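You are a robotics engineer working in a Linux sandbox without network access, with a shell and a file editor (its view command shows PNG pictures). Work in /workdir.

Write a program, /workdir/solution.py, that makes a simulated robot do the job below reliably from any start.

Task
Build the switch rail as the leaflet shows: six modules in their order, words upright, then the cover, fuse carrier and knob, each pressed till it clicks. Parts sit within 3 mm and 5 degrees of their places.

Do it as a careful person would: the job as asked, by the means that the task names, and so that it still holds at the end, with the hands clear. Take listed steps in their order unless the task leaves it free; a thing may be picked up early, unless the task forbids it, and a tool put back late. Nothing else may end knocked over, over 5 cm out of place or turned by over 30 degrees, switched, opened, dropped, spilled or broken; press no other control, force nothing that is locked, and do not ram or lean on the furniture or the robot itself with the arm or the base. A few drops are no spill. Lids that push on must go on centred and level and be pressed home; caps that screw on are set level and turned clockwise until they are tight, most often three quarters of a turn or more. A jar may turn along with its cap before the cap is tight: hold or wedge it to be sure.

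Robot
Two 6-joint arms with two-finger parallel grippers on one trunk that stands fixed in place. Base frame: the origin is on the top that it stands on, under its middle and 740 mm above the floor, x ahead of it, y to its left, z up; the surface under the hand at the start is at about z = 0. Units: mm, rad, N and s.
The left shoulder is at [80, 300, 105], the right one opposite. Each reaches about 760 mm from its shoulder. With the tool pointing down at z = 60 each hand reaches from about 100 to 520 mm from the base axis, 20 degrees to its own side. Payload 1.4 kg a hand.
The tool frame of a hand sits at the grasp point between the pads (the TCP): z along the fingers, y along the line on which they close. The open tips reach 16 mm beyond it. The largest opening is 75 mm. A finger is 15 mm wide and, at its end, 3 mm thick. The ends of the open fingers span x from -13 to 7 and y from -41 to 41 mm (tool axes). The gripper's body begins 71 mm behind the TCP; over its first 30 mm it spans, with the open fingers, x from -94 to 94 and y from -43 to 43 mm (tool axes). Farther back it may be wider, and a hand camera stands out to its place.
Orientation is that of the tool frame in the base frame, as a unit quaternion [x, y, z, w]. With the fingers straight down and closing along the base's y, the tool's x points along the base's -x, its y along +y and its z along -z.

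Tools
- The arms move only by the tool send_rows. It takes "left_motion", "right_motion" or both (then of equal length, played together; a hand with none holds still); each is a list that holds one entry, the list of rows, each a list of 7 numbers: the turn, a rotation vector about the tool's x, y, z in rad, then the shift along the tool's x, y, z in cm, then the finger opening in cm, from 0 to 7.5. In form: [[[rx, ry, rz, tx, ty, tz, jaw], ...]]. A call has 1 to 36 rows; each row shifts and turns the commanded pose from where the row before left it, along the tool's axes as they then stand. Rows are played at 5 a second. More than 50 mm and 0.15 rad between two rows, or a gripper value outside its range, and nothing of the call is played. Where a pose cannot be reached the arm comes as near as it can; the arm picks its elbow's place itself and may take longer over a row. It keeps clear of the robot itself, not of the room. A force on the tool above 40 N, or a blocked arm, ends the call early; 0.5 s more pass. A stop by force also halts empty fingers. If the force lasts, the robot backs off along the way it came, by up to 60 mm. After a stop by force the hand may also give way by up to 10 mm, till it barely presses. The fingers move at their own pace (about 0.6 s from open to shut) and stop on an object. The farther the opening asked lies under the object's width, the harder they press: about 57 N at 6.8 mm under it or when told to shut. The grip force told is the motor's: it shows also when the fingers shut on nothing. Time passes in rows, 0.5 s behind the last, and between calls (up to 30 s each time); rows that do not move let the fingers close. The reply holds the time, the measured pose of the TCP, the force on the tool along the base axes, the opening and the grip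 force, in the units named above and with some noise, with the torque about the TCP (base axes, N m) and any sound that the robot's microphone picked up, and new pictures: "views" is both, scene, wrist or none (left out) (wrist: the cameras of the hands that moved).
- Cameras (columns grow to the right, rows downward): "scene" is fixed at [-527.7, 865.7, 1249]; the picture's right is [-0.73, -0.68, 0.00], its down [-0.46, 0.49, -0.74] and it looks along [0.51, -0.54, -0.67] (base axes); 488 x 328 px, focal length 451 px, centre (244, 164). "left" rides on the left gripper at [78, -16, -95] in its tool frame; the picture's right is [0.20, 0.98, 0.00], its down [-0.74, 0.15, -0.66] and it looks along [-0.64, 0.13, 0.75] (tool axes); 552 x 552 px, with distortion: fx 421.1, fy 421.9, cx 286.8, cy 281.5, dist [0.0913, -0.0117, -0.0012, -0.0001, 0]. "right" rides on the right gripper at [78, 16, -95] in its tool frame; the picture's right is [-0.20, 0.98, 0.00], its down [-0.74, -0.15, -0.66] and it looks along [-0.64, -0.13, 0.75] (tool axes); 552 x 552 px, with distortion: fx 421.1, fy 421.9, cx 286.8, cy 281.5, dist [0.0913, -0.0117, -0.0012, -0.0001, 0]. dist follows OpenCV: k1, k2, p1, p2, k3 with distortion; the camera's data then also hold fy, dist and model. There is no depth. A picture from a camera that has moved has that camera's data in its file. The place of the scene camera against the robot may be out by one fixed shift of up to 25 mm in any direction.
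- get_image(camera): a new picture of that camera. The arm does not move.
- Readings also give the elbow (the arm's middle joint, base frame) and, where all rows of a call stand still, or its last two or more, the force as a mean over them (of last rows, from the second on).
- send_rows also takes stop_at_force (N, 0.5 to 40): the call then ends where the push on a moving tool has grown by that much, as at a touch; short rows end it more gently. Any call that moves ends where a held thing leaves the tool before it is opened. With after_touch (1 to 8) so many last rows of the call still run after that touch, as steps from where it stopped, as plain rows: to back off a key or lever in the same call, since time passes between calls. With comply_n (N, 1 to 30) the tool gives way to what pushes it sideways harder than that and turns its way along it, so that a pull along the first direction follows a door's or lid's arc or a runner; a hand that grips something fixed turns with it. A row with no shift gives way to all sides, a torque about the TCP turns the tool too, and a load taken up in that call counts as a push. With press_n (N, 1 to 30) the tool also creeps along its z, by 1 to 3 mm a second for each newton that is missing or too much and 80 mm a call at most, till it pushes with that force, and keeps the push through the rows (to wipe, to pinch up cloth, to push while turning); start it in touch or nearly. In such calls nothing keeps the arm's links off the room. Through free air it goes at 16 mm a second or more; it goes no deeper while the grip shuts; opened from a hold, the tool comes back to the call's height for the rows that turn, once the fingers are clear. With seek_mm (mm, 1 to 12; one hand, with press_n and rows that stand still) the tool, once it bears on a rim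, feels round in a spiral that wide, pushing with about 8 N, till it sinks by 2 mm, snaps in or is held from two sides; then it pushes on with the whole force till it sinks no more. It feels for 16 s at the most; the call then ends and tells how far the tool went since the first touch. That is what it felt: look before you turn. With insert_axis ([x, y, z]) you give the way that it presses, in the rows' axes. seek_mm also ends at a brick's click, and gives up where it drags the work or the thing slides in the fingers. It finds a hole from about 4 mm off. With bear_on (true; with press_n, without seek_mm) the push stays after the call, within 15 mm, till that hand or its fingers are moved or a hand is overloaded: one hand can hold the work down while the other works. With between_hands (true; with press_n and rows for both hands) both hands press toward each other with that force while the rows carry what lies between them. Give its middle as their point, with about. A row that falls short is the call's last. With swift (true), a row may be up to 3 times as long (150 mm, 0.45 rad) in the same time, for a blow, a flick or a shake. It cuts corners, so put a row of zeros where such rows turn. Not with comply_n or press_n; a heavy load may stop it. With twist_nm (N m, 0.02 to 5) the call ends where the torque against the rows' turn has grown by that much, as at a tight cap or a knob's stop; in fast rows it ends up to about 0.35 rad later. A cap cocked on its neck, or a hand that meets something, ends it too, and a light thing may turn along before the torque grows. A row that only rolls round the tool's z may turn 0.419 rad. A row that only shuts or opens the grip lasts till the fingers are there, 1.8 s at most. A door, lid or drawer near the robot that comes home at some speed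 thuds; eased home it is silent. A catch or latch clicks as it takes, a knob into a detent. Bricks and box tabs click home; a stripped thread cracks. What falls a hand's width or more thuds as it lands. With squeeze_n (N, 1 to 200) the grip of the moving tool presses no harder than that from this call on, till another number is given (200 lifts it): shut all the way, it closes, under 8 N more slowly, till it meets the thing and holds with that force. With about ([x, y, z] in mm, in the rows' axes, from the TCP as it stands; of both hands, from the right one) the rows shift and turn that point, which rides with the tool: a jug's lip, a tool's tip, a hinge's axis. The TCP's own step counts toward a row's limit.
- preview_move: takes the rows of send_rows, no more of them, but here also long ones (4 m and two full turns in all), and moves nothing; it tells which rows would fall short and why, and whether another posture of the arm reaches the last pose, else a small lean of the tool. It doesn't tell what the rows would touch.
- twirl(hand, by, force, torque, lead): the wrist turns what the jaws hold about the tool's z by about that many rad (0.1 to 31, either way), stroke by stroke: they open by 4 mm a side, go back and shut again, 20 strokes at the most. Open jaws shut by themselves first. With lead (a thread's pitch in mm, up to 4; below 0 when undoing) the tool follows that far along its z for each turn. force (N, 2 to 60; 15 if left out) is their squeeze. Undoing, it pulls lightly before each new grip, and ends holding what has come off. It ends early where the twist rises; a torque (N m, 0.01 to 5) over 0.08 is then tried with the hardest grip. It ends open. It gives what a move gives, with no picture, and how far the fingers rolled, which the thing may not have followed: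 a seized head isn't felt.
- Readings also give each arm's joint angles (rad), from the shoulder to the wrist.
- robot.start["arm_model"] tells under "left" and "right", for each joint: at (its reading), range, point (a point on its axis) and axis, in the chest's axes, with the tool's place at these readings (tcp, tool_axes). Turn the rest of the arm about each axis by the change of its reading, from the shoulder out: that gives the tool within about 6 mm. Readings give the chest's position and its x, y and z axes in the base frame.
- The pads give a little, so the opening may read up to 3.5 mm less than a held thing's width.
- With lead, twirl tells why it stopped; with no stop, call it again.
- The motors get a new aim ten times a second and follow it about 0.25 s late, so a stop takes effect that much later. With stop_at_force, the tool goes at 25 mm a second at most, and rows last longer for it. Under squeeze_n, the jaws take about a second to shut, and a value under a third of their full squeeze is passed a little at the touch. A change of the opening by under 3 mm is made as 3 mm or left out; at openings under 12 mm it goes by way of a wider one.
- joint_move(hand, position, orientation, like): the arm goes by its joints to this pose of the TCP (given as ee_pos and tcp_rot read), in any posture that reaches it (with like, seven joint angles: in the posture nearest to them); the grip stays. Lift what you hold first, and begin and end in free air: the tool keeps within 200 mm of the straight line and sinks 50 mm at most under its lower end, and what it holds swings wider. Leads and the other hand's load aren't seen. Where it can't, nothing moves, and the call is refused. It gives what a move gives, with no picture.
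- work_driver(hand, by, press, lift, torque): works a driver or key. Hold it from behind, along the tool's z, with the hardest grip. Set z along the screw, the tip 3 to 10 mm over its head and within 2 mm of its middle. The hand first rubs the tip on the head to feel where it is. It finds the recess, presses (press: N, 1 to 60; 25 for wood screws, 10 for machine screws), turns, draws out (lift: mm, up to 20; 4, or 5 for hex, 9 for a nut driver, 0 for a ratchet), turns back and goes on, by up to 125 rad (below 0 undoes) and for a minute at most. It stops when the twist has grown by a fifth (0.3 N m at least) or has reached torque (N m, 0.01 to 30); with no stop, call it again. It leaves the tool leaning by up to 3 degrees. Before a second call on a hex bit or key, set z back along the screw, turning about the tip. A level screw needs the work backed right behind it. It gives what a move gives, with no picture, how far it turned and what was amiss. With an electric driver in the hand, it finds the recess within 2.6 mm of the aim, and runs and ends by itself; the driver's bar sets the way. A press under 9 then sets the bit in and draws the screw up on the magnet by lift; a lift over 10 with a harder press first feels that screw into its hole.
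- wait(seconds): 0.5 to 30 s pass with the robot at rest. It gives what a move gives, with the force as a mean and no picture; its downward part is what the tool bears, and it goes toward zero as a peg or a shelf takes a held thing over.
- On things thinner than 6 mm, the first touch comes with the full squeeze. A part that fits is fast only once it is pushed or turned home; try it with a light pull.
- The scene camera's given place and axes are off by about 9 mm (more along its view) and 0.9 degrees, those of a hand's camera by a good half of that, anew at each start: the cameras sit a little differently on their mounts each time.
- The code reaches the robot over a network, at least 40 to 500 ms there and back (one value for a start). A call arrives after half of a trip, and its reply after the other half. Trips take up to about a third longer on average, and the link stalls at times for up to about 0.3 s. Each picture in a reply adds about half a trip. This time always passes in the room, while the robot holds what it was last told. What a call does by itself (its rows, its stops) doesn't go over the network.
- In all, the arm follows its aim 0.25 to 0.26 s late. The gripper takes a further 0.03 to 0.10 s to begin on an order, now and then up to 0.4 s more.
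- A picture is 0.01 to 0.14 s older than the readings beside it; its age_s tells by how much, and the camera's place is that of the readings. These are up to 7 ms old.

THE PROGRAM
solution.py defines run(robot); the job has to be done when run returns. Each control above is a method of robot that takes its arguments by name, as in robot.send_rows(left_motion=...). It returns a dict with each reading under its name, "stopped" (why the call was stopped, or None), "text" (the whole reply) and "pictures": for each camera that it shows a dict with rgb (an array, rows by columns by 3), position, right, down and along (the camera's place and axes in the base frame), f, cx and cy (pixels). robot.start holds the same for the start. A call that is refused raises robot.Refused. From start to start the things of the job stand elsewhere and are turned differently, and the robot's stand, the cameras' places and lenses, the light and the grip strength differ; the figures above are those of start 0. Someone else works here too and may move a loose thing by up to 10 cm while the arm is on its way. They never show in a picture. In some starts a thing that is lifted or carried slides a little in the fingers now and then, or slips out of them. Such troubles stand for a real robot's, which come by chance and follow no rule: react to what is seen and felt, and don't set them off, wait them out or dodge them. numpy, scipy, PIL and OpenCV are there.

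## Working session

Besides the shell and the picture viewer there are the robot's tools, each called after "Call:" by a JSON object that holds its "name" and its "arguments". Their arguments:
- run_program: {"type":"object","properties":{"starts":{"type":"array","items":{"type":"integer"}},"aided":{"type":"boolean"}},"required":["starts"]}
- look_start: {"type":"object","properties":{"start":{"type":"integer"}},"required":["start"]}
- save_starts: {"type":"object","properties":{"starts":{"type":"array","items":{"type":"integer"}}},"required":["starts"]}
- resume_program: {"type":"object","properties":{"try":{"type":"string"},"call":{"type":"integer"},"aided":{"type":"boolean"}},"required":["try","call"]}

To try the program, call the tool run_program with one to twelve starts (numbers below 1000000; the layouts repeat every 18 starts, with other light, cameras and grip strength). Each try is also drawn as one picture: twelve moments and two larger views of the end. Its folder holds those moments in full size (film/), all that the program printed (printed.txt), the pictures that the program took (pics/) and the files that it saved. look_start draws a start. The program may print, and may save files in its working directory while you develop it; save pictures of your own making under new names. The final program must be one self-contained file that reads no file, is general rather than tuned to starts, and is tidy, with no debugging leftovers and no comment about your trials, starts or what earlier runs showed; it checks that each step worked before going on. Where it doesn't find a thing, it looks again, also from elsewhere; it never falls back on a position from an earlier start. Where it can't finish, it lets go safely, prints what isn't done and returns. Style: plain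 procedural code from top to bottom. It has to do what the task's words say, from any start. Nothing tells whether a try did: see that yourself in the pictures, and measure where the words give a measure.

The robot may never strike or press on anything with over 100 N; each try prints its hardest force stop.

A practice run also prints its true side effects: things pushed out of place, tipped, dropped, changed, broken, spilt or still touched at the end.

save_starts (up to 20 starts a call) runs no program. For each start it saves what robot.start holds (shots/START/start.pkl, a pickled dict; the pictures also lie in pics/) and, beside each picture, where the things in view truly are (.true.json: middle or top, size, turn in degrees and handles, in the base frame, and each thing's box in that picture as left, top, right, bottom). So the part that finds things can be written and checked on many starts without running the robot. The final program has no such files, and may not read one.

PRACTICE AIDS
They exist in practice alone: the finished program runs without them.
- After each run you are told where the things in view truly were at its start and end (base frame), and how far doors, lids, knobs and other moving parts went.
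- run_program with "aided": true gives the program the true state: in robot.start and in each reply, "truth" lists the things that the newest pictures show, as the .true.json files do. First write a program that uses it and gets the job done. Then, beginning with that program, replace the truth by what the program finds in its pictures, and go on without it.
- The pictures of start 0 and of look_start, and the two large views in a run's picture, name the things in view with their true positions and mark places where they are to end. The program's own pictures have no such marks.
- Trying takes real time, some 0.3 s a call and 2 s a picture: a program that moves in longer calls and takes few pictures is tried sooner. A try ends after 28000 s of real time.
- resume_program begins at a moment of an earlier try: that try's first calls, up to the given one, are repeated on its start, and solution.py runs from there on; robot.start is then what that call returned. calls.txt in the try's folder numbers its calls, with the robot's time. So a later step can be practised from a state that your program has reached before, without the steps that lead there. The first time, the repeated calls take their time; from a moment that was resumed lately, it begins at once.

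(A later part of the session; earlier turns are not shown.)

```bash
cd /workdir; cat dev/src/6_handling.py dev/src/7_fitting.py
```

```text
# ---------------------------------------------------------------- picking and putting down

HELD_FAST = np.array([0.15, 0.1, 0.15, 0.001, 0.001, 0.002])
SLIPPED = np.array([5, 0.3, 5, 0.01, 0.2, 0.02])
REVERSED = {**dict.fromkeys(ROCKERS, HALF_TURN), KNOB: frame(spin(0, np.pi), (0, 0, 18))}


def read_face(job, view, name, pose):
    """Looks for a rocker's word or the knob's bore: 1 if the pose has it right, -1 if reversed, 0 if unclear."""
    M = inv(camera_of(job, view)) @ pose
    side = -1 if name == KNOB and inv(M)[2, 3] < 0 else 1
    M = (M if side > 0 else M @ REVERSED[name]) @ shift(z=corners_of(SHAPES[name])[:, 2].max())
    eye = inv(M)[:3, 3]
    xs, ys = np.meshgrid(np.arange(-7.5, 7.6, 0.25), np.arange(-11, 11.1, 0.25))
    pixels = project(view["K"], apply(M, np.dstack([xs, ys, 0 * xs])))
    if eye[2] / size(eye) ** 2 < 0.5 / 230 or sample(view["free"].astype(np.float32), pixels).min() < 0.9:
        return 0
    face = sample(view["tones"], pixels)[..., 0]
    ink = abs(face - cv2.GaussianBlur(face, (0, 0), 5))
    if name == KNOB:
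        spot = cv2.GaussianBlur(ink, (0, 0), 4)[np.hypot(xs, ys) < 5].max() / (np.median(ink) + 0.5)
        if spot > 2.5: print("    bore %.2f %.2f" % (spot, np.median(ink)), "slant %.2f" % (eye[2] / size(eye)))  #DBG
        return side * (int(spot < 3) - int(spot > 4))
    below, above = (ink[(abs(xs) > 3) & (abs(xs) < 6.5) & (abs(ys - y) < 3)].mean() for y in (-6, 6))
    if not below > 3 * above: print("    word %.2f %.2f" % (below, above), "slant %.2f" % (eye[2] / size(eye)))  #DBG
    return int(below > 1.8 * above) - int(above > 1.8 * below)


def track(job, view, name, old, span=20):
    """The part's pose as this picture shows it, if it is still near its old one."""
    pose, sure, shown = find_near(job, view, name, old, span)
    trace(job, view, name, pose, "track", sure=sure, shown=shown, moved=offset(old, pose, MIDDLES[name]))  #DBG
    if shown <= 0.3:
        job["sure"].discard(name)
        raise Setback("the %s is hidden from this side" % name)
    if sure <= 0.35:
        forget(job, name, old[:3, 3])
        raise Lost("the %s is not where it was" % name)
    if size(offset(old, pose)[3:]) > 0.35:
        raise Lost("the %s lies differently" % name)
    if recognise(job, view, name) != name:
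        raise Lost("that is not the %s" % name)
    way = read_face(job, view, name, pose) if name in REVERSED else 0
    if way:
        job["read"].add(name)
    if way < 0:
        job["loose"][name] = job["loose"][name] @ REVERSED[name]
        raise Lost("the %s lies the other way round" % name)
    return pose


def fit_load(job, view, start, slack, spans=(12, 8, 5, 3, 2)):
    arm = job["arms"][view["hand"]]
    name = arm["load"]["name"]
    return fit_edges([(view, arm["mount"], SHAPES[name], view["free"], ())], start, MIDDLES[name], slack, spans,
                     3 if name == COVER else 1.2)


def see_load(job, view):
    """Finds how the part lies in the fingers, allowing for a turn only if the picture asks for it."""
    arm = job["arms"][view["hand"]]
    load = arm["load"]
    fits = [fit_load(job, view, load["pose"], slack) for slack in (HELD_FAST, SLIPPED)]
    if max(edges for _, edges in fits) < 0.65:
        down = -true_tool(arm, view["q"])[2, :3]
        starts = [nudge(load["pose"], np.r_[down * drop, 0, angle * DEG, 0], np.array([0, 0, 10]))
                  for drop in (0, 4, 8) for angle in (-16, -8, 0, 8, 16)]
        fits += [fit_load(job, view, start, SLIPPED) for start in starts]
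    pose, edges = max(fits, key=lambda fit: fit[1] + 0.08 * (fit is fits[0]))
    paints = paint_agreement(view, arm["mount"], SHAPES[load["name"]], pose, view["free"])[1]
    trace(job, view, load["name"], true_tool(arm, view["q"]) @ pose, "load", edges=edges, e0=fits[0][1], e1=fits[1][1], paints=paints, moved=offset(load["pose"], pose, MIDDLES[load["name"]]), w=view["opening"])  #DBG
    if edges * np.sqrt(paints) < 0.35 or abs(view["opening"] - load["width"]) > 3:
        raise Setback("the %s does not lie in the fingers as it should" % load["name"])
    load["pose"], load["edges"] = pose, edges


def load_steady(job, view):
    """Whether the part still lies in the fingers as last seen, whatever is behind it."""
    load = job["arms"][view["hand"]]["load"]
    pose, edges = fit_load(job, view, load["pose"], HELD_FAST / 4, (3, 2))
    trace(job, view, load["name"], true_tool(job["arms"][view["hand"]], view["q"]) @ pose, "steady", edges=edges, moved=offset(load["pose"], pose, MIDDLES[load["name"]]), w=view["opening"])  #DBG
    return edges > 0.55 * load["edges"] and size(offset(load["pose"], pose, MIDDLES[load["name"]])[:3]) < 0.9


def settle(job, hand, goal, tolerance=1.0):
    """Glides to the goal and makes up for the joints' friction."""
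    for _ in range(4):
        if not glide(job, hand, goal, stop_at_force=15):
            raise Setback("the %s hand met something" % hand)
        miss = offset(tool_now(job, hand), goal)
        if size(miss[:3]) < tolerance and size(miss[3:]) < 0.015:
            return
    print("    UNSETTLED", miss * [1, 1, 1, 57, 57, 57], angles_now(job, hand), reach(job["arms"][hand], goal), job["reply"][hand + "_wrist_force"])  #DBG
    if size(miss[:3]) > 3:
        raise Setback("the %s hand does not get there" % hand)


def pick(job, hand, name, grasp):
    """Steers the open fingers round the part by sight, shuts them and lifts it a little."""
    arm = job["arms"][hand]
    park(job, OTHER[hand])
    arm["jaw"] = grasp["opening"]
    pose = planned = job["loose"][name]
    travel(job, hand, hover_over(pose @ grasp["pose"]))
    for _ in range(3):
        view = look(job, hand)
        pose = track(job, view, name, pose)
        goal, change = pose @ grasp["pose"], offset(planned, pose, MIDDLES[name])
        if size(change[:2]) > 10 or size(change[3:]) > 0.1:
            costs = grasp_costs(job, name, job["loose"][name][None], all_blocks(job, name), 7)
            if np.isinf(costs[0, grasp["number"]]):
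                raise Lost("the %s has to be taken in another way" % name)
        miss = offset(tool_now(job, hand), hover_over(goal))
        if size(miss[:3]) < 3.5 and size(miss[3:]) < 0.04:
            break
        glide(job, hand, hover_over(goal), stop_at_force=20)
    take_stock(job, view, name)
    if name not in job["loose"] or clearance(goal, hand_balls(grasp["opening"]), part_blocks(job, name)) < -6:
        raise Setback("something is in the way of taking the %s" % name)
    settle(job, hand, goal, 1.5)
    view = look(job, hand)
    if refine(job, view, name, pose)[2] > 0.4:
        pose = track(job, view, name, pose, 5)
    if size(offset(tool_now(job, hand), pose @ grasp["pose"])[:3]) > 1.3:
        settle(job, hand, pose @ grasp["pose"], 1.2)
    if grasp["final"] and name in REVERSED and name not in job["read"]:
        raise Setback("it does not show which way round the %s lies" % name)
    if grasp["final"] and name in MODULES:
        arm["jaw"] = grasp["width"] + 7
        send(job, hand, still(job, hand, 5), press_n=3)
    held = inv(tool_now(job, hand)) @ pose
    width = set_jaw(job, hand, 0)
    print("    closed", width, offset(inv(grasp["pose"]), held) * [1, 1, 1, 57, 57, 57])  #DBG
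    if not -4 < width - grasp["width"] < 2:
        set_jaw(job, hand, grasp["opening"])
        raise Setback("the fingers did not close properly on the %s" % name)
    squared = offset(held, inv(grasp["pose"]), -held[:3, :3].T @ held[:3, 3]) * [0, 1, 0, 1, 0, 1]
    arm["load"] = dict(name=name, pose=nudge(held, squared, np.zeros(3)), width=width, grasp=grasp)
    del job["loose"][name]
    job["t0"] = job["reply"]["t"]  #DBG
    if not glide(job, hand, hover_over(tool_now(job, hand))) or abs(width_now(job, hand) - width) > 3:
        raise Setback("the %s did not come along" % name)


def let_go(job, hand, pose):
    """Opens the fingers from the part, which stays at the pose, and draws them back."""
    arm = job["arms"][hand]
    set_jaw(job, hand, arm["load"]["grasp"]["width"] + 14)
    job["loose"][arm["load"]["name"]], arm["load"] = pose, None
    glide(job, hand, hover_over(tool_now(job, hand)))


def lower(job, hand, target):
    """Lowers the held part until it touches the mat at the target pose, and lets go."""
    load = job["arms"][hand]["load"]
    goal = target @ inv(load["pose"])
    for _ in range(2):
        if not glide(job, hand, shift(z=8) @ goal, stop_at_force=12):
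            break
    else:
        glide(job, hand, shift(z=-9) @ goal, stop_at_force=6)
    pose = tool_now(job, hand) @ load["pose"]
    print("    put", offset(target, pose) * [1, 1, 1, 57, 57, 57], job["reply"][hand + "_wrist_force"])  #DBG
    if not job["reply"]["stopped"] and (pose - target)[2, 3] > 3:
        raise Setback("the %s hand does not get down to the mat" % hand)
    let_go(job, hand, at_rest(load["name"], shift(*(pose - target)[:2, 3]) @ target))


def put_down(job, hand, target):
    """Carries the held part to a pose on the mat, sets it down and looks at it."""
    load = job["arms"][hand]["load"]
    travel(job, hand, hover_over(target @ inv(load["pose"])))
    view = look(job, hand)
    see_load(job, view)
    take_stock(job, view)
    if gaps(apply(target, edge_samples(SHAPES[load["name"]], 15)[0]), part_blocks(job)).min() < 6:
        raise Setback("the place for the %s is not free" % load["name"])
    lower(job, hand, target)
    track(job, look(job, hand), load["name"], job["loose"][load["name"]])


def back_off(job, hand):
    """After a setback: notes whether the hand has lost its part, and lifts the hand clear."""
    arm = job["arms"][hand]
    if send(job, hand, still(job, hand, 3))["stopped"]:
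        send(job, hand, still(job, hand, 3))
    if arm["load"] is not None and width_now(job, hand) < min(arm["load"]["width"] - 2, 4):
        print("    SLIP", arm["load"]["name"], "at", tool_now(job, hand)[:3, 3], "after %.1f s" % (job["reply"]["t"] - job.get("t0", 0)))  #DBG
        forget(job, arm["load"]["name"], tool_now(job, hand)[:3, 3])
        job["dropped"].add(arm["load"]["name"])
        job["failures"][arm["load"]["name"]][:] = 0
        arm["load"] = None
    if tool_now(job, hand)[2, 3] < 110:
        glide(job, hand, hover_over(tool_now(job, hand)), stop_at_force=30)


def empty_hands(job):
    """Sets down on a free spot whatever a hand still holds."""
    for hand, arm in job["arms"].items():
        if arm["load"] is not None:
            target = spare_place(job, hand)
            travel(job, hand, shift(z=10) @ hover_over(target @ inv(arm["load"]["pose"])))
            lower(job, hand, target)
# ---------------------------------------------------------------- pressing parts home

# How far each part sinks from the mouth of its seat; the opening and height at which the tips press on it.
DEPTHS = {**dict.fromkeys(MODULES, 22), COVER: 9, CARRIER: 8, KNOB: 12}
SHOULDERS = {**dict.fromkeys(MODULES, (37, 24)), COVER: (44, 8), CARRIER: (12, 19), KNOB: (12, 18)}


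def see_seat(job, view, name, part, rail):
    """The rail's pose as a close picture shows it round the part, which is at the pose `part`."""
    camera = camera_of(job, view)
    free = view["free"] & ~silhouette(view, SHAPES[name], inv(camera) @ part, 7)
    mouth = SEATS[name][:3, 3] + [0, 0, DEPTHS[name]]
    pose, agreement = fit_edges([(view, camera, rail_pieces(job), free, ())], rail, mouth,
                                np.r_[4, 4, 4, [0.02] * 3], (16, 12, 8, 5, 3, 2), 2)
    trace(job, view, "rail", pose, "rail", ag=agreement, moved=offset(job["rail"], pose, mouth), part=offset(SEATS[name], inv(pose) @ part))  #DBG
    if agreement < 0.5:
        raise Setback("the seat of the %s does not show clearly" % name)
    return pose


def feel_in(job, hand, name, seat):
    """Lowers the part lightly, aiming anew after each miss, until it sinks into the seat (a pose as seen)."""
    held, depth = job["arms"][hand]["load"]["pose"], DEPTHS[name]
    places = np.dstack(np.meshgrid(*[np.arange(-3, 3.1, 0.25)] * 2))
    belief = np.exp(-np.linalg.norm(places, axis=2) / 0.6)
    where = lambda: (inv(seat) @ tool_now(job, hand) @ held)[:3, 3]
    for _ in range(6):
        aim = places.reshape(-1, 2)[cv2.GaussianBlur(belief, (0, 0), 2).argmax()]
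        for height in (4.5, 3, 1.5):
            glide(job, hand, seat @ shift(*aim, depth + height) @ inv(held))
        send(job, hand, still(job, hand, 6), press_n=5)
        print("    probe", aim, where(), job["reply"].get(hand + "_mean force"))  #DBG
        if where()[2] < (depth + 0.3 if name == CARRIER else 0.85 * depth - 0.5):
            send(job, hand, still(job, hand, 8), press_n=12 if name == CARRIER else 8)
            print("    slid", where())  #DBG
            if where()[2] < 0.6 * depth:
                return True
        belief *= 1 - 0.85 * np.exp(-np.square(places - where()[:2]).sum(2) / 0.8)
    glide(job, hand, seat @ shift(z=38) @ inv(held))
    return False


def enter(job, hand, name):
    """Steers the held part into the mouth of its seat; returns the rail's pose as seen, and the seat in it."""
    arm, rail = job["arms"][hand], job["rail"]
    load, seats = arm["load"], seats_of(name)
    seats = seats[across(seats @ inv(load["pose"]))]
    q, margin = reach(arm, shift(z=38) @ rail @ seats @ inv(load["pose"]))
    seat = seats[(np.minimum(margin, 0.4) + np.minimum(room_gauge(job, hand)(q).min(1), 10) / 100).argmax()]
    above = lambda height, aside=0: rail @ shift(0, aside, height) @ seat @ inv(load["pose"])
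    for _ in range(5):
        sides = np.array([above(38, aside) for aside in (-75, 75)])
        q, margin = reach(arm, sides)
        ease = np.minimum(margin, 0.2) * 5 + np.minimum(room_gauge(job, hand)(q).min(1), 12) / 10
        travel(job, hand, sides[(ease - np.abs(q - angles_now(job, hand)).max(1) / 2).argmax()])
        see_load(job, look(job, hand))
        for height in (38, 20 if name == COVER else DEPTHS[name] + 5):
            if not glide(job, hand, above(height), 25):
                raise Setback("the %s hand was stopped on its way to the seat" % hand)
            view = look(job, hand)
            if not load_steady(job, view):
                glide(job, hand, above(38))
                break
            if height == 38 or name != COVER:
                rail = see_seat(job, view, name, tool_now(job, hand) @ load["pose"], rail)
        else:
            if feel_in(job, hand, name, rail @ seat):
                return rail, seat
    raise Setback("the %s does not go into its seat" % name)


def press(job, hand, clicks):
    """Presses down, harder and harder, until there have been more than so many clicks."""
    for force in (20, 30):
        if job["clicks"] <= clicks:
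            send(job, hand, still(job, hand, 10), press_n=force)
            print("    pressed", force, tool_now(job, hand)[:3, 3], job["reply"][hand + "_wrist_force"])  #DBG
    if job["clicks"] <= clicks:
        send(job, hand, [[0, 0, 0, 0, 0, 0.12, job["arms"][hand]["jaw"] / 10]] * 20)
        print("    pushed", tool_now(job, hand)[:3, 3], job["reply"][hand + "_wrist_force"])  #DBG


def see_in_seat(job, hand, name, rail, seat):
    """How high a part that was let go stands above its seat, or None if it does not show in it."""
    view = look(job, hand)
    try:
        rail = see_seat(job, view, name, rail @ seat, rail)
    except Setback:
        return None
    sight = (view, camera_of(job, view), SHAPES[name], view["free"], moved(rail_pieces(job), rail))
    fits = [fit_edges([sight], rail @ shift(z=z) @ seat, MIDDLES[name], np.r_[0.05, 0.05, 4, [0.002] * 3],
                      (8, 5, 3, 2), 1.5) for z in np.arange(0, DEPTHS[name] + 3, 3)]
    pose, edges = max(fits, key=lambda fit: fit[1] + 0.05 * (fit is fits[0]))
    trace(job, view, name, pose, "seat", edges=edges, off=offset(seat, inv(rail) @ pose))  #DBG
    return (inv(rail) @ pose - seat)[2, 3] if edges > 0.35 else None


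def press_on_top(job, hand, name, seat, grip, clicks):
    """Presses with the fingertips, turned as in the grip, on a part in its seat; returns how high it stays."""
    opening, height = SHOULDERS[name]
    goal = seat @ frame(grip[:3, :3], (0, 0, height + TIP))
    set_jaw(job, hand, opening)
    settle(job, hand, shift(z=DEPTHS[name] + 2) @ goal)
    send(job, hand, still(job, hand, 12), press_n=5)
    press(job, hand, clicks)
    height = (tool_now(job, hand) - goal)[2, 3]
    glide(job, hand, hover_over(goal))
    return height


def insert(job, hand, name):
    """Puts the held part in its seat and presses it till it has clicked and sits home."""
    load, clicks = job["arms"][hand]["load"], job["clicks"]
    rail, seat = enter(job, hand, name)
    if name in MODULES:
        set_jaw(job, hand, SHOULDERS[name][0])
    press(job, hand, clicks)
    height = (inv(rail) @ tool_now(job, hand) @ load["pose"] - seat)[2, 3]
    print("    down", offset(seat, inv(rail) @ tool_now(job, hand) @ load["pose"]) * [1, 1, 1, 57, 57, 57])  #DBG
    if job["clicks"] <= clicks and name not in MODULES:
        raise Setback("the %s does not click" % name)
    send(job, hand, still(job, hand, 4), press_n=3)
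    let_go(job, hand, job["rail"] @ shift(z=max(0, height + 3)) @ seat)
    job["dropped"].add(name)
    seen = see_in_seat(job, hand, name, rail, seat)
    for _ in range(3):
        if job["clicks"] <= clicks and seen is not None:
            height = press_on_top(job, hand, name, rail @ seat, load["grasp"]["pose"], clicks)
            seen = see_in_seat(job, hand, name, rail, seat)
    clicked, felt_home, seen_home = job["clicks"] > clicks, height < 2, seen is not None and seen < 1.5
    if np.count_nonzero([clicked, felt_home, seen_home]) < 2:
        raise Setback("the %s has not gone home" % name)
    del job["loose"][name]
    job["seated"].append(name)
    job["dropped"].discard(name)
```

```bash
cd /workdir; cat dev/src/3_vision.py
```

```text
# ---------------------------------------------------------------- pictures

def project(K, points):
    return points[..., :2] / points[..., 2:] * [K[0, 0], K[1, 1]] + K[:2, 2]


def rays(K, pixels):
    flat = (pixels - K[:2, 2]) / [K[0, 0], K[1, 1]]
    return np.concatenate([flat, np.ones(flat.shape[:-1] + (1,))], -1)


def sample(image, pixels):
    """The image at any pixel positions (rows, columns, 2); zero outside it."""
    pixels = np.clip(pixels, -1e4, 1e4).astype(np.float32)
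    return cv2.remap(image, pixels[..., 0], pixels[..., 1], cv2.INTER_LINEAR)


def disc(radius):
    return cv2.getStructuringElement(cv2.MORPH_ELLIPSE, (2 * int(radius) + 1,) * 2)


def cast(pieces, origins, directions):
    """The depth, paint and normal of what each ray hits first (MAT where it hits nothing)."""
    count = len(directions)
    depth, paint, normal = np.full(count, np.inf), np.zeros(count, int), np.zeros((count, 3))
    origins, directions = np.atleast_2d(origins).T.astype(np.float32), directions.T.astype(np.float32)
    for piece in pieces:
        normals = piece["normals"].astype(np.float32)
        slope = normals @ directions + np.float32(1e-12)
        t = (piece["offsets"].astype(np.float32)[:, None] - normals @ origins) / slope
        entries = np.where(slope < 0, t, -np.inf)
        entry = entries.max(0)
        hit = np.flatnonzero((entry < np.where(slope > 0, t, np.inf).min(0)) & (entry > 0) & (entry < depth))
        face = entries[:, hit].argmax(0)
        depth[hit], paint[hit], normal[hit] = entry[hit], piece["paints"][face], piece["normals"][face]
    return depth, paint, normal


def cast_from(view, pieces, M, pixels):
    """As cast, for pixels and the pose M in the camera's frame; metal that does not look up is a mirror."""
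    depth, paint, normal = cast(pieces, inv(M)[:3, 3], rays(view["K"], pixels).reshape(-1, 3) @ M[:3, :3])
    return depth, np.where((paint == METAL) & (normal @ (view["up"] @ M[:3, :3]) < 0.5), MIRROR, paint), normal


def silhouette(view, pieces, M, grow=0):
    """The pixels that the pieces cover at the pose M in the camera's frame."""
    mask = np.zeros(view["rgb"].shape[:2], np.uint8)
    for piece in pieces:
        a, b = apply(M, piece["starts"]), apply(M, piece["ends"])
        cut = (a[:, 2] > 5) != (b[:, 2] > 5)
        crossings = a[cut] + (b - a)[cut] * (5 - a[cut, 2:]) / (b - a)[cut, 2:]
        points = np.vstack([a[a[:, 2] > 5], b[b[:, 2] > 5], crossings])
        if len(points) > 2:
            outline = cv2.convexHull(np.round(project(view["K"], points) * 8).astype(np.int32))
            cv2.fillConvexPoly(mask, outline, 1, shift=3)
    return (cv2.dilate(mask, disc(grow)) if grow else mask) > 0


def paint_scores(arm, rgb, free):
    """How well each pixel (at half size) fits each paint: 0 for the best paint, down to -4."""
    logs = np.log(cv2.pyrDown(rgb.astype(np.float32)) + 8)
    colour = logs @ np.float32([[1 / 3, -0.5, 1], [1 / 3, 1, 0], [1 / 3, -0.5, -1]])
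    pixels = colour[free[::2, ::2]]
    mat = pixels[(pixels[:, 1] > 0.06) & (pixels[:, 1] < 0.22) & (abs(pixels[:, 2] - 0.05) < 0.27)]
    if len(mat) > 3000 or arm["mat"] is None:
        arm["mat"] = np.median(mat if len(mat) else pixels, axis=0)
    colour = colour - arm["mat"]
    grain = np.clip(np.exp(-0.9 * (colour[..., :1] + 0.6)), 1, 2.5) ** np.float32([0, 1, 1])
    fits = np.array([-0.5 * (((colour - mean) / spread / grain) ** 2).sum(2) for mean, spread in PAINTS])
    return np.clip(fits - fits[:MIRROR].max(0), -4, 0).astype(np.float16)


def make_view(job, hand, picture):
    """A hand camera's picture, straightened, with what the fitting needs."""
    arm = job["arms"][hand]
    K = np.array([[picture["f"], 0, picture["cx"] - 0.5],
                  [0, picture.get("fy", picture["f"]), picture["cy"] - 0.5], [0, 0, 1]])
    straighten = lambda image: cv2.undistort(image, K, np.array(picture.get("dist", np.zeros(5)), float))
    rgb = straighten(picture["rgb"])
    inside = cv2.erode(straighten(np.full(rgb.shape[:2], 255, np.uint8)), disc(4), borderValue=0) > 250
    roots = 16 * np.sqrt(cv2.GaussianBlur(rgb.astype(np.float32), (0, 0), 0.6) + 4)
    tones = roots @ np.float32([[1 / 3, -0.75, 0.8], [1 / 3, 1.5, 0], [1 / 3, -0.75, -0.8]])
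    tones[..., 1:] = cv2.GaussianBlur(tones[..., 1:], (0, 0), 0.6)
    view = dict(hand=hand, K=K, rgb=rgb, tones=tones, inside=inside, opening=width_now(job, hand),
                up=given_camera(picture)[2, :3], q=solve(arm, given_camera(picture) @ inv(arm["given_mount"]))[0])
    gripper = fingers(view["opening"]) + [box(122, 160, -100, -62, BLACK, x=-39)]
    view["free"] = inside & ~silhouette(view, gripper, inv(arm["mount"]), 5)
    view["scores"] = paint_scores(arm, rgb, view["free"])
    return view


def look(job, hand):
    return make_view(job, hand, job["robot"].get_image(camera=hand)["pictures"][hand])


def camera_of(job, view):
    arm = job["arms"][view["hand"]]
    return true_tool(arm, view["q"]) @ arm["mount"]


def paint_gain(view, paint, free):
    """What each pixel gains from being taken for this paint rather than for the background."""
    scores = view["scores"]
    gain = scores[paint].astype(np.float32) - np.maximum(scores[MAT].astype(np.float32), -2)
    return np.where(free[::2, ::2], gain, 0).astype(np.float32)


# ---------------------------------------------------------------- fitting shapes

def match(view, camera, pieces, poses, free, span, grain, stiffness=100):
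    """Slides each pose over the picture by up to span mm, in steps of grain mm, keeping near its height.

    Returns (gain in square mm, pose) for each, the best first.
    """
    K, seen = view["K"], inv(camera) @ poses
    middles = apply(seen, middle_of(pieces))
    depth = middles[:, 2].mean()
    if depth < 40:
        return []
    stride, steps = grain * K[0, 0] / depth, int(span / grain)
    corners = apply(seen, corners_of(pieces)).reshape(-1, 3)
    pixels = project(K, np.c_[corners[:, :2], np.maximum(corners[:, 2], 20)])
    low = np.maximum(pixels.min(0), -steps * stride)
    counts = ((np.minimum(pixels.max(0), np.array(free.shape[::-1]) + steps * stride) - low) / stride + 2).astype(int)
    if counts.min() < 3:
        return []
    wide = low + stride * np.dstack(np.meshgrid(*[np.arange(-steps, n + steps) for n in counts]))
    beams = rays(K, wide[steps:steps + counts[1], steps:steps + counts[0]]).reshape(-1, 3)
    origins = np.repeat(inv(seen)[:, :3, 3], len(beams), axis=0)
    _, drawn, normals = cast(pieces, origins, (beams @ seen[:, :3, :3]).reshape(-1, 3))
    upward = (normals * np.repeat(poses[:, 2, :3], len(beams), axis=0)).sum(1) > 0.5
    drawn = SHADES[upward.astype(int), np.where(drawn == METAL, MIRROR, drawn)].reshape(-1, *counts[::-1])
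    gains = {paint: sample(cv2.GaussianBlur(paint_gain(view, paint, free), (0, 0), stride / 6), wide / 2)
             for paint in np.unique(drawn) if paint != MAT}
    found = []
    for pose, middle, picture in zip(poses, middles, drawn):
        total = np.zeros((2 * steps + 1,) * 2, np.float32)
        for paint, gain in gains.items():
            total += cv2.matchTemplate(gain, (picture == paint).astype(np.float32), cv2.TM_CCORR)
        row, column = np.unravel_index(total.argmax(), total.shape)
        beam = camera[:3, :3] @ rays(K, project(K, middle) + (np.array([column, row]) - steps) * stride)
        old = apply(camera, middle)
        weighed = beam * [1, 1, stiffness]
        new = camera[:3, 3] + beam * (weighed @ (old - camera[:3, 3])) / (weighed @ beam)
        found.append((total.max() * grain ** 2, frame(p=new - old) @ pose))
    return sorted(found, key=lambda item: -item[0])


def edge_samples(pieces, spacing):
    """Points along all edges of the pieces, and the edges' directions there."""
    a, b = (np.vstack([piece[key] for piece in pieces]) for key in ("starts", "ends"))
    lengths = np.linalg.norm(b - a, axis=1)
    counts = np.maximum(1, np.round(lengths / spacing)).astype(int)
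    edge = np.repeat(np.arange(len(a)), counts)
    share = np.concatenate([(np.arange(n) + 0.5) / n for n in counts])
    return a[edge] + (b - a)[edge] * share[:, None], ((b - a) / lengths[:, None])[edge]


def visible_edges(view, pieces, M, points, directions, free, crowd, screens=()):
    """The edge points that show at the pose M: their numbers, pixels, normals and both paints.

    Creases within crowd pixels of a change of paint are left out, as they would be taken for it.
    """
    K, seen = view["K"], apply(M, points)
    index = np.flatnonzero(seen[:, 2] > 20)
    pixels = project(K, seen[index])
    shown = sample(free.astype(np.float32), pixels[None])[0] > 0.99 if len(index) else np.zeros(0, bool)
    index, pixels = index[shown], pixels[shown]
    along = project(K, seen[index] + 0.1 * directions[index] @ M[:3, :3].T) - pixels
    normals = np.c_[-along[:, 1], along[:, 0]] / (np.linalg.norm(along, axis=1)[:, None] + 1e-12)
    (d1, p1, n1), (d2, p2, n2) = (cast_from(view, pieces, M, pixels + s * normals) for s in (-0.1, 0.1))
    near = np.minimum(d1, d2)
    keep = abs(near - seen[index, 2]) < 0.6
    keep &= (p1 != p2) | (np.maximum(d1, d2) > near + 0.8) | ((n1 * n2).sum(1) < 0.8)
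    keep &= cast(screens, np.zeros(3), rays(K, pixels))[0] > near - 1
    strong = keep & (p1 != p2)
    if strong.any():
        keep &= strong | (cKDTree(pixels[strong]).query(pixels)[0] > crowd)
    return index[keep], pixels[keep], normals[keep], p1[keep], p2[keep]


def find_edges(view, pixels, normals, before, after, span):
    """How far along its normal each edge lies in the picture, and how clear it is (0 to 1)."""
    steps = np.arange(-span - 1.5, span + 1.6, 0.5)
    line = pixels[:, None] + steps[:, None] * normals[:, None]
    profile = sum(sample(view["tones"], line + k * normals[:, None, ::-1] * [1, -1]) for k in (-1.5, 0, 1.5)) / 3
    slope, steps = profile[:, 3:] - profile[:, :-3], (steps[3:] + steps[:-3]) / 2
    strength = np.linalg.norm(slope, axis=2)
    expected = (PAINTS[after, 0] - PAINTS[before, 0]) / (PAINTS[after, 1] ** 2 + PAINTS[before, 1] ** 2)
    fitting = (slope * (expected * [1, 0.4, 0.8])[:, None]).sum(2) >= 0
    fitting |= (np.maximum(before, after) == MIRROR)[:, None]
    peak = (strength[:, 1:-1] >= strength[:, 2:]) & (strength[:, 1:-1] > strength[:, :-2]) & fitting[:, 1:-1]
    merit = peak * np.sqrt(strength[:, 1:-1]) * np.exp(-0.5 * (steps[1:-1] / span) ** 2)
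    row, best = np.arange(len(pixels)), merit.argmax(1) + 1
    a, b, c = strength[row, best - 1], strength[row, best], strength[row, best + 1]
    clear = np.clip((b - 3) / 8, 0, 1) * (merit.max(1) > 0)
    return np.where(clear > 0, steps[best] + 0.25 * (a - c) / np.minimum(a - 2 * b + c, -1e-6), span), clear


def fit_edges(sights, pose, pivot, slack, spans, spacing):
    """Refines a pose on the edges in some pictures; returns it and the share of edges that agree.

    Each sight is (view, camera, pieces, free pixels, pieces that may hide them). slack is how far
    the pose may be off, in mm and rad along the axes of the frame that it is given in.
    """
    samples = [edge_samples(sight[2], spacing) for sight in sights]
    prior, stiffness = pose, 1 / np.square(slack)
    for span in spans:
        found = []
        for (view, camera, pieces, free, screens), (points, directions) in zip(sights, samples):
            index, pixels, normals, before, after = visible_edges(
                view, pieces, inv(camera) @ pose, points, directions, free, span + 4, moved(screens, inv(camera)))
            if len(index) < 15:
                continue
            away, clear = find_edges(view, pixels, normals, before, after, span)
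            faint = (before == after) | ((np.maximum(before, after) == MIRROR) & (np.minimum(before, after) == MAT))
            found.append((view["K"], camera, points[index], normals, (pixels * normals).sum(1) + away, clear, faint))
        if not found:
            return pose, 0.0
        for _ in range(4):
            centre = apply(pose, pivot)
            H, g, agreeing, counted = np.diag(stiffness), stiffness * offset(pose, prior, pivot), 0, 0
            for K, camera, points, normals, target, clear, faint in found:
                placed = apply(pose, points)
                seen = apply(inv(camera), placed)
                miss = target - (project(K, seen) * normals).sum(1)
                pull = normals * [K[0, 0], K[1, 1]] / seen[:, 2:]
                pull = np.c_[pull, -(pull * seen[:, :2]).sum(1) / seen[:, 2]] @ camera[:3, :3].T
                J = np.c_[pull, np.cross(placed - centre, pull)]
                weight = clear / (1 + (4 * miss / span) ** 2) * 200 / max(len(miss), 100)
                H, g = H + J.T @ (J * weight[:, None]), g + J.T @ (weight * miss)
                worth = np.where(faint, 0.3, 1)
                agreeing, counted = agreeing + (worth * (abs(miss) < 1.2) * (clear > 0.1)).sum(), counted + worth.sum()
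            pose = nudge(pose, np.linalg.solve(H, g), centre)
    return pose, agreeing / counted


def paint_agreement(view, camera, pieces, pose, free, screens=()):
    """The share of the shape that shows, and how well its paints fit there (0 to 1, the worst counting double)."""
    M = inv(camera) @ pose
    corners = apply(M, corners_of(pieces))
    if corners[:, 2].min() < 10:
        return 0.0, 0.0
    outline = project(view["K"], corners)
    pixels = np.dstack(np.meshgrid(*np.linspace(outline.min(0), outline.max(0), 60).T))
    depth, paints, _ = cast_from(view, pieces, M, pixels)
    in_front = depth < cast_from(view, screens, inv(camera), pixels)[0] + 1
    paints = paints.reshape(60, 60)
    shown = in_front.reshape(60, 60) & (sample(free.astype(np.float32), pixels) > 0.5)
    if not shown.any():
        return 0.0, 0.0
    fits = [1 + sample(view["scores"][[paint, *SHADES[:, paint]]].astype(np.float32).max(0), pixels / 2)
            [shown & (paints == paint)] / 4 for paint in np.unique(paints[shown])]
    worst = min(fit.mean() for fit in fits if len(fit) > 0.05 * shown.sum())
    return shown.sum() / (paints != MAT).sum(), (np.concatenate(fits).mean() + worst) / 2
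```

```bash
cd /workdir; sed -n 1,330p dev/src/4_survey.py
```

```text
# ---------------------------------------------------------------- calibration

LOOSE = np.array([20, 20, 20, 0.15, 0.15, 0.15])
ON_MAT = np.array([30, 30, 0.6, 0.008, 0.008, 1])
NEAR_MAT = np.array([30, 30, 4, 0.012, 0.012, 1])
ERROR_SPREAD = np.r_[np.array([0.8, 1, 1.2, 2.5, 2, 3.5]) * DEG, 0.8, 0.8, 1.2, [0.3 * DEG] * 3, [15] * 3]
UNKNOWNS = {"left": slice(0, 15), "right": slice(15, 30)}
SIGHT_SPREAD = np.r_[0.8, 0.8, 0.8, 0.25 * DEG, 0.25 * DEG, 0.2 * DEG]


def calibrate_camera(job, hand):
    """Finds where the camera really sits from the fingers' outlines at three openings."""
    arm = job["arms"][hand]
    for _ in range(3):
        sights = []
        for opening in (75, 45, 15):
            set_jaw(job, hand, opening)
            view = look(job, hand)
            rack = silhouette(view, [box(122, 160, -100, -52, BLACK, x=-39)], inv(arm["given_mount"]))
            sights.append((view, np.eye(4), fingers(view["opening"])[:3] + fingers(view["opening"])[4:7],
                           view["inside"] & ~rack, ()))
        fits = [fit_edges(sights, shift(z=depth) @ inv(arm["given_mount"]), np.array([78, 0, -95]),
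                          np.array([6, 6, 8, 0.006, 0.006, 0.006]), (30, 20, 14, 8, 5, 3, 2), 1.5)
                for depth in (0, -8, 8)]
        pose, agreement = max(fits, key=lambda fit: fit[1])
        if agreement > 0.5:
            arm["mount"] = inv(pose)
            arm["view"] = look(job, hand)
            return
        glide(job, hand, shift(x=-70) @ tool_now(job, hand))
    raise Setback("the %s camera does not show the fingers clearly" % hand)


def error_effects(arm, q, point):
    """How each of the arm's errors shifts and turns a thing seen at the point."""
    tool, joints, axes = chain(arm, q + arm["errors"][:6])
    R, point, none = tool[:3, :3], point - arm["errors"][12:], np.zeros((3, 3))
    return np.block([[np.cross(axes, point - joints).T, R, np.cross(R.T, point - tool[:3, 3]).T, np.eye(3)],
                     [axes.T, none, R, none]])


def calibrate_arms(job):
    """Fits both arms' errors and the rail's place to all sightings of the rail.

    Whatever its errors, an arm's tool is only a few mm off in the HOME posture.
    """
    arms, top = job["arms"], np.array([0, 0, RAIL_TOP])
    stiffness = np.diag(1 / np.r_[ERROR_SPREAD, ERROR_SPREAD, 1e3, 1e3, 10] ** 2)
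    for hand, arm in arms.items():
        J = error_effects(arm, HOME, true_tool(arm, HOME)[:3, 3])[:3] / 3
        stiffness[UNKNOWNS[hand], UNKNOWNS[hand]] += J.T @ J
    for round_ in range(5):
        H, g = stiffness, -stiffness @ np.r_[arms["left"]["errors"], arms["right"]["errors"], 0, 0, 0]
        for sighting in job["sightings"]:
            hand = sighting["hand"]
            miss = offset(camera_of(job, sighting) @ sighting["rail"], job["rail"], top) / SIGHT_SPREAD
            J = np.zeros((6, 33))
            J[:, UNKNOWNS[hand]] = error_effects(arms[hand], sighting["q"], apply(job["rail"], top))
            J[[0, 1, 5], [30, 31, 32]] = -1
            J /= SIGHT_SPREAD[:, None]
            weight = 1 / (1 + (miss @ miss) / 20) if round_ else 1
            H, g = H + weight * J.T @ J, g + weight * J.T @ miss
        step = np.linalg.solve(H, g)
        for hand, arm in arms.items():
            arm["errors"] = arm["errors"] + step[UNKNOWNS[hand]]
        job["rail"] = nudge(job["rail"], np.r_[step[30:32], 0, 0, 0, step[32]], job["rail"][:3, 3])
    job["doubt"] = np.linalg.inv(H)


def rail_pieces(job):
    return SHAPES["rail"] + [piece for name in job["seated"] for piece in moved(SHAPES[name], SEATS[name])]


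def see_rail(job, view, free=None):
    """The rail's pose as this picture shows it, or None."""
    camera, pieces, top = camera_of(job, view), rail_pieces(job), np.array([0, 0, RAIL_TOP])
    free = view["free"] if free is None else free
    if sum(sighting["hand"] == view["hand"] for sighting in job["sightings"]) >= 4:
        starts, slack, spans = [job["rail"]], np.r_[2, 2, 2, [0.01] * 3], (10, 6, 4, 3, 2)
    else:
        turned = job["rail"] @ frame(spin(2, np.arange(-9, 10, 3) * DEG))
        starts = [pose for _, pose in match(view, camera, pieces, turned, free, 45, 3)[:3]]
        slack, spans = LOOSE, (16, 12, 8, 6, 4, 3, 2)
    fits = [fit_edges([(view, camera, pieces, free, ())], pose, top, slack, spans, 4) for pose in starts]
    pose, agreement = max(fits, key=lambda fit: fit[1], default=(None, 0))
    return pose if agreement > 0.62 else None


def note_rail(job, view):
    """Adds a picture that shows much of the rail to the calibration."""
    camera = camera_of(job, view)
    if paint_agreement(view, camera, SHAPES["rail"][:9], job["rail"], view["free"])[0] < 0.55:
        return False
    pose = see_rail(job, view)
    if pose is not None:
        job["sightings"].append(dict(hand=view["hand"], q=view["q"], rail=inv(camera) @ pose))
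        calibrate_arms(job)
    return pose is not None


def viewpoints(job, hand, target, distances):
    """Safe poses from which the camera sees the target: poses, motor angles and view directions."""
    arm = job["arms"][hand]
    yaw, tilt, roll, distance = (a.ravel() for a in np.meshgrid(
        np.arange(0, 360, 15) * DEG, np.arange(-42, 29, 10) * DEG, np.array([-20, 0, 20]) * DEG, distances))
    R = spin(2, yaw) @ DOWN @ spin(1, -tilt) @ spin(0, roll)
    beams = R @ (arm["mount"][:3, :3] @ [0, -0.25, 0.97])
    G = frame(R, target - beams * distance[:, None] - R @ arm["mount"][:3, 3])
    q, margin = reach(arm, G)
    G, q, beams = G[margin > 0.08], q[margin > 0.08], beams[margin > 0.08]
    safe = room_gauge(job, hand, PARKED)(q).min(1) > 15
    return G[safe], q[safe], beams[safe]


def study_rail(job, hand):
    """Looks at the rail from the postures that tell most about this arm's errors."""
    arm = job["arms"][hand]
    park(job, OTHER[hand])
    tried, views = [], []
    for _ in range(12):
        top = apply(job["rail"], [0, 0, RAIL_TOP])
        G, q, beams = viewpoints(job, hand, top, (210, 260, 310, 360))
        doubt = job["doubt"][UNKNOWNS[hand], UNKNOWNS[hand]]
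        effects = [error_effects(arm, angles, top) / SIGHT_SPREAD[:, None] for angles in q]
        worth = np.array([np.linalg.slogdet(np.eye(6) + J @ doubt @ J.T)[1] for J in effects])
        worth -= 4 * abs(G[:, :3, 0] @ job["rail"][:3, 0]) ** 4 + 20 * np.maximum(0, beams[:, 2] + 0.7)
        for angles in tried:
            worth -= 5 * (np.abs(q - angles).max(1) < 0.35)
        tried.append(q[worth.argmax()])
        try:
            travel(job, hand, G[worth.argmax()])
        except Setback:
            continue
        view = look(job, hand)
        views += [view] * note_rail(job, view)
        if len(views) == 4:
            break
    if sum(sighting["hand"] == hand for sighting in job["sightings"]) < 3:
        raise Setback("the %s camera does not get a clear view of the rail" % hand)
    return views


# ---------------------------------------------------------------- finding things

GRID = (27, 63)
CELLS = np.c_[np.indices(GRID).reshape(2, -1).T * 20 + [40, -620], np.full(np.prod(GRID), 12.0)]


def known_pieces(job, view, but=None):
    """The pieces of everything that has been found, apart from the part `but`."""
    known = [drum(104, 104, 0, 120, BLACK, sides=10)]
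    for arm in job["arms"].values():
        x, y, _ = arm["points"][0]
        known += [box(84, 208, 0, 10, BLACK, x=x, y=y), box(110, 90, 0, 170, BLACK, x=x + 10, y=y)]
    if job["rail"] is not None:
        known += moved(rail_pieces(job), job["rail"])
    for name, pose in [*job["furniture"], *job["loose"].items()]:
        known += moved(SHAPES[name], pose) if name != but else []
    arm = job["arms"][view["hand"]]
    if arm["load"] is not None:
        known += moved(SHAPES[arm["load"]["name"]], true_tool(arm, view["q"]) @ arm["load"]["pose"])
    return known


def unexplained(job, view, but=None):
    """The free pixels that belong to nothing known, apart from the part `but`."""
    return view["free"] & ~silhouette(view, known_pieces(job, view, but), inv(camera_of(job, view)), 4)


def out_of_place(job, view, but=None):
    """The free pixels whose colour does not suit the low known thing there, and the depth of what is known."""
    camera, shape = camera_of(job, view), view["scores"].shape[1:]
    pixels = 2.0 * np.dstack(np.indices(shape)[::-1])
    depth, paints, _ = (a.reshape(*shape, -1) for a in cast_from(view, known_pieces(job, view, but), inv(camera), pixels))
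    depth, paints, fit = depth[..., 0], paints[..., 0], np.full(shape, -4.0)
    for paint in np.unique(paints):
        score = view["scores"][[paint, *SHADES[:, paint]]].max(0)
        fit = np.maximum(fit, np.where(cv2.dilate(np.uint8(paints == paint), disc(3)), score, -4))
    heights = camera[2, 3] + np.minimum(depth, 1e4) * (rays(view["K"], pixels) @ camera[2, :3])
    odd = (fit < -2.5) & (paints != MAT) & (heights < np.where(paints == PAPER, 8, 75))
    full = lambda image: np.kron(image, np.ones((2, 2), image.dtype))
    return full(odd) & view["free"], full(depth)


def find_large(job, views, name, yaws, area=lambda x, y: True):
    """The pose on the mat at which a large flat thing best fits all pictures, and how well it does."""
    grain = 3.0
    xs, ys = np.meshgrid(np.arange(-60, 800, grain), np.arange(-800, 800, grain))
    sights = [(view, inv(camera_of(job, view)), unexplained(job, view, name)) for view in views]
    half = int(np.linalg.norm(corners_of(SHAPES[name])[:, :2], axis=1).max() / grain) + 6
    cells = grain * np.dstack([*np.meshgrid(*[np.arange(-half, half + 1)] * 2), np.full((2 * half + 1,) * 2, 400 / grain)])
    depth, paints, _ = cast(SHAPES[name], cells.reshape(-1, 3), np.tile([0, 0, -1.0], (cells[..., 0].size, 1)))
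    heights, paints = (400 - depth).reshape(cells.shape[:2]), paints.reshape(cells.shape[:2])
    low = (paints != MAT) & (heights < 65)
    rim = (cv2.dilate(low.astype(np.uint8), disc(4)) > 0) & (paints == MAT)
    levels = np.where(low, np.round(np.maximum(heights, 0) / 10) * 10, 0)
    layers = []
    for level, paint in set(zip(levels[low | rim], paints[low | rim])):
        total, count = 0, 0.01
        for view, M, free in sights:
            seen = apply(M, np.dstack([xs, ys, np.full(xs.shape, level)]))
            pixels = project(view["K"], np.dstack([seen[..., :2], np.maximum(seen[..., 2], 1)]))
            shown = sample(free.astype(np.float32), pixels)
            total = total + shown * (1 + sample(view["scores"][paint].astype(np.float32), pixels / 2) / 2)
            count = count + shown
        layers.append(((total / count).astype(np.float32), ((low | rim) & (levels == level) & (paints == paint))))
    best = (-np.inf, None)
    for yaw in yaws:
        rotation, fit = cv2.getRotationMatrix2D((half, half), -yaw / DEG, 1), np.zeros(xs.shape, np.float32)
        for scores, stencil in layers:
            stencil = cv2.warpAffine(stencil.astype(np.float32), rotation, stencil.shape)
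            fit += cv2.filter2D(scores, -1, stencil, borderType=cv2.BORDER_CONSTANT)
        fit = np.where(area(xs, ys), fit / (low | rim).sum(), -np.inf)
        i = np.unravel_index(fit.argmax(), fit.shape)
        if fit[i] > best[0]:
            best = (fit[i], frame(spin(2, yaw), (xs[i], ys[i], 0)))
    return best[1], best[0]


def find_furniture(job, views):
    """Finds the leaflet behind the rail and a carton to each side: each outline is to cover its paint and no mat."""
    job["furniture"] = []
    sights = [(view, inv(camera_of(job, view)), unexplained(job, view)[::2, ::2]) for view in views]
    placed = lambda u: frame(spin(2, u[2] / 200 - 90 * DEG), job["rail"][:3, 3] + [u[0], u[1], 0])
    for name, side in (("leaflet", 0), ("carton", 1), ("carton", -1)):
        paint = SHAPES[name][0]["paints"][0]
        gains = [free * ((view["scores"][paint] > -1) - 2 * (view["scores"][MAT] > -0.2)) for view, _, free in sights]
        loss = lambda u: -sum(gain[silhouette(view, SHAPES[name], M @ placed(u))[::2, ::2]].sum()
                              for gain, (view, M, _) in zip(gains, sights))
        grid = [(x, 500 * side + y, 0) for x in range(80, 400, 45) for y in range(-225, 226, 45)]
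        fits = [minimize(loss, u, method="Nelder-Mead", options=dict(initial_simplex=u + 25 * np.eye(4, 3), xatol=1, fatol=50))
                for u in sorted(grid, key=loss)[:3]]
        fit = min(fits, key=lambda fit: fit.fun)
        print("    %s fit" % name, [int(-f.fun) for f in fits], fit.x, fit.nfev)  #DBG
        if fit.fun < -1500:
            job["furniture"].append((name, placed(fit.x)))


def lying_poses(name, x, y):
    """The part's poses on the mat at a place, without those that look like another."""
    rests = {KNOB: [0, 2], CARRIER: [0, 1, 3, 5, 7], COVER: [0]}.get(name, [0, 1, 3, 5])
    poses = []
    for rest in RESTS[name][rests]:
        level = abs(rest[2, 2]) > 0.99
        yaws = [0] if level and name == KNOB else np.arange(0, 180 if level or name == KNOB else 360, 12)
        poses += [frame(spin(2, yaw * DEG), (x, y, 0)) @ rest for yaw in yaws]
    return np.array(poses)


def refine(job, view, name, pose, slack=ON_MAT):
    """Fits a part's edges; returns its pose, how sure that is (0 to 1) and the share of it that shows."""
    camera, screens = camera_of(job, view), known_pieces(job, view, name)
    far = size(apply(pose, MIDDLES[name]) - camera[:3, 3])
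    spans = [max(2, round(span * 200 / far)) for span in (7, 5, 3, 2, 1.5)]
    if name == KNOB and abs(pose[2, 2]) > 0.9:
        slack = np.r_[slack[:5], 0.001]
    pose, edges = fit_edges([(view, camera, SHAPES[name], view["free"], screens)], pose, MIDDLES[name],
                            slack, spans, 4 if name == COVER else 1.5)
    shown, paints = paint_agreement(view, camera, SHAPES[name], pose, view["free"], screens)
    return pose, edges * np.sqrt(paints), min(1, shown * (2.5 if name == COVER else 1))


def identify(job, view, names, place, free, span):
    """The part among the names that best explains the picture near a place: name, pose, sureness, share shown."""
    camera, found = camera_of(job, view), []
    for name in names:
        rests = []
        for gain, pose in match(view, camera, SHAPES[name], lying_poses(name, *place[:2]), free, span, 2):
            rests.append(tuple(pose[2, :3].round(1)))
            found += [(gain, name, pose)] * (rests.count(rests[-1]) <= (7 if names == [KNOB] else 2))
    found.sort(key=lambda item: -item[0])
    results = [(gain, name, *refine(job, view, name, pose))
               for gain, name, pose in found[:10] if gain > max(150, 0.75 * found[0][0])]
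    return max(results, key=lambda result: result[0] * result[3] ** 2, default=(0, None, None, 0, 0))[1:]


def identify_perched(job, view, name, place, free):
    """The pose, at any tilt and height, in which a part best explains the picture near a place; as refine."""
    camera, pieces, centred = camera_of(job, view), SHAPES[name], shift(*-MIDDLES[name])
    if name == COVER:
        angles = np.stack(np.meshgrid(np.arange(0, 180, 12), [-14, 0, 14], [-55, -25, 0, 25, 55]), -1).reshape(-1, 3)
        turns, span, grain, sway = Rotation.from_euler("ZYX", angles, degrees=True), 110, 4, [8, 5, 4]
    else:
        turns, span, grain, sway = Rotation.random(150 if name == KNOB else 500, job["dice"]), 24, 2, [10] * 3
    found = match(view, camera, pieces, frame(turns.as_matrix(), place) @ centred, free, span, grain, 1)[:8]
    fits = []
    for _, pose in [item for item in found if item[0] > 150]:
        for share in (1, 0.5):
            steps = np.vstack([np.zeros(4), job["dice"].normal(0, share, (30, 4))])
            beam = apply(pose, MIDDLES[name]) - camera[:3, 3]
            poses = (frame(p=0.05 * steps[:, 3:] * beam) @ pose @ inv(centred)
                     @ frame(turn(steps[:, :3] * sway * DEG)) @ centred)
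            pose = (match(view, camera, pieces, poses, free, 4 * grain, grain, 1) or [(0, pose)])[0][1]
        fits.append(refine(job, view, name, pose, LOOSE))
    fits = [fit for fit in fits if plausible(job, name, fit[0])]
    fits += [refine(job, view, name, fit[0], LOOSE) for fit in sorted(fits, key=lambda fit: -fit[1])[:2]]
    return max(fits, key=lambda fit: fit[1] * min(1, fit[2] + 0.3), default=(None, 0, 0))


def plausible(job, name, pose):
    """Whether a part could be at the pose: above the mat, borne by something, and not inside anything."""
    points = apply(pose, edge_samples(SHAPES[name], 15)[0])
    things = furniture_blocks(job) + part_blocks(job, name)
    things += [block(job["rail"] @ SEATS[other], SHAPES[other]) for other in job["seated"]]
    borne = min(points[:, 2].min(), gaps(points, all_blocks(job, name)).min()) < 12
    return borne and points[:, 2].min() > -12 and gaps(apply(pose, MIDDLES[name]), things) > (-3 if name == COVER else 3)


def missing(job):
    held = [arm["load"]["name"] for arm in job["arms"].values() if arm["load"] is not None]
    return [name for name in PARTS if name not in (*job["loose"], *job["seated"], *held)]


def cells_round(place, spread):
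    return np.exp(-np.square(CELLS - place)[:, :2].sum(1) / spread ** 2)


def in_reach(job):
    """How likely each cell of the mat is to hold a part: near the rail and within the arms' reach."""
    stretch = np.min([np.linalg.norm(CELLS - arm["points"][0], axis=1) for arm in job["arms"].values()], axis=0)
    middle = 0 if job["rail"] is None else job["rail"][1, 3]
    near = np.clip((560 - stretch) / 80, 0, 1) * np.clip((560 - abs(CELLS[:, 1] - middle)) / 150, 0.05, 1)
    return near * (gaps(CELLS, trunk_blocks(job)) > 0)


def forget(job, name, place):
    """Takes a part for missing; it is to be looked for round the place first, then everywhere."""
    job["loose"].pop(name, None)
    job["read"].discard(name)
    job["sure"].discard(name)
```

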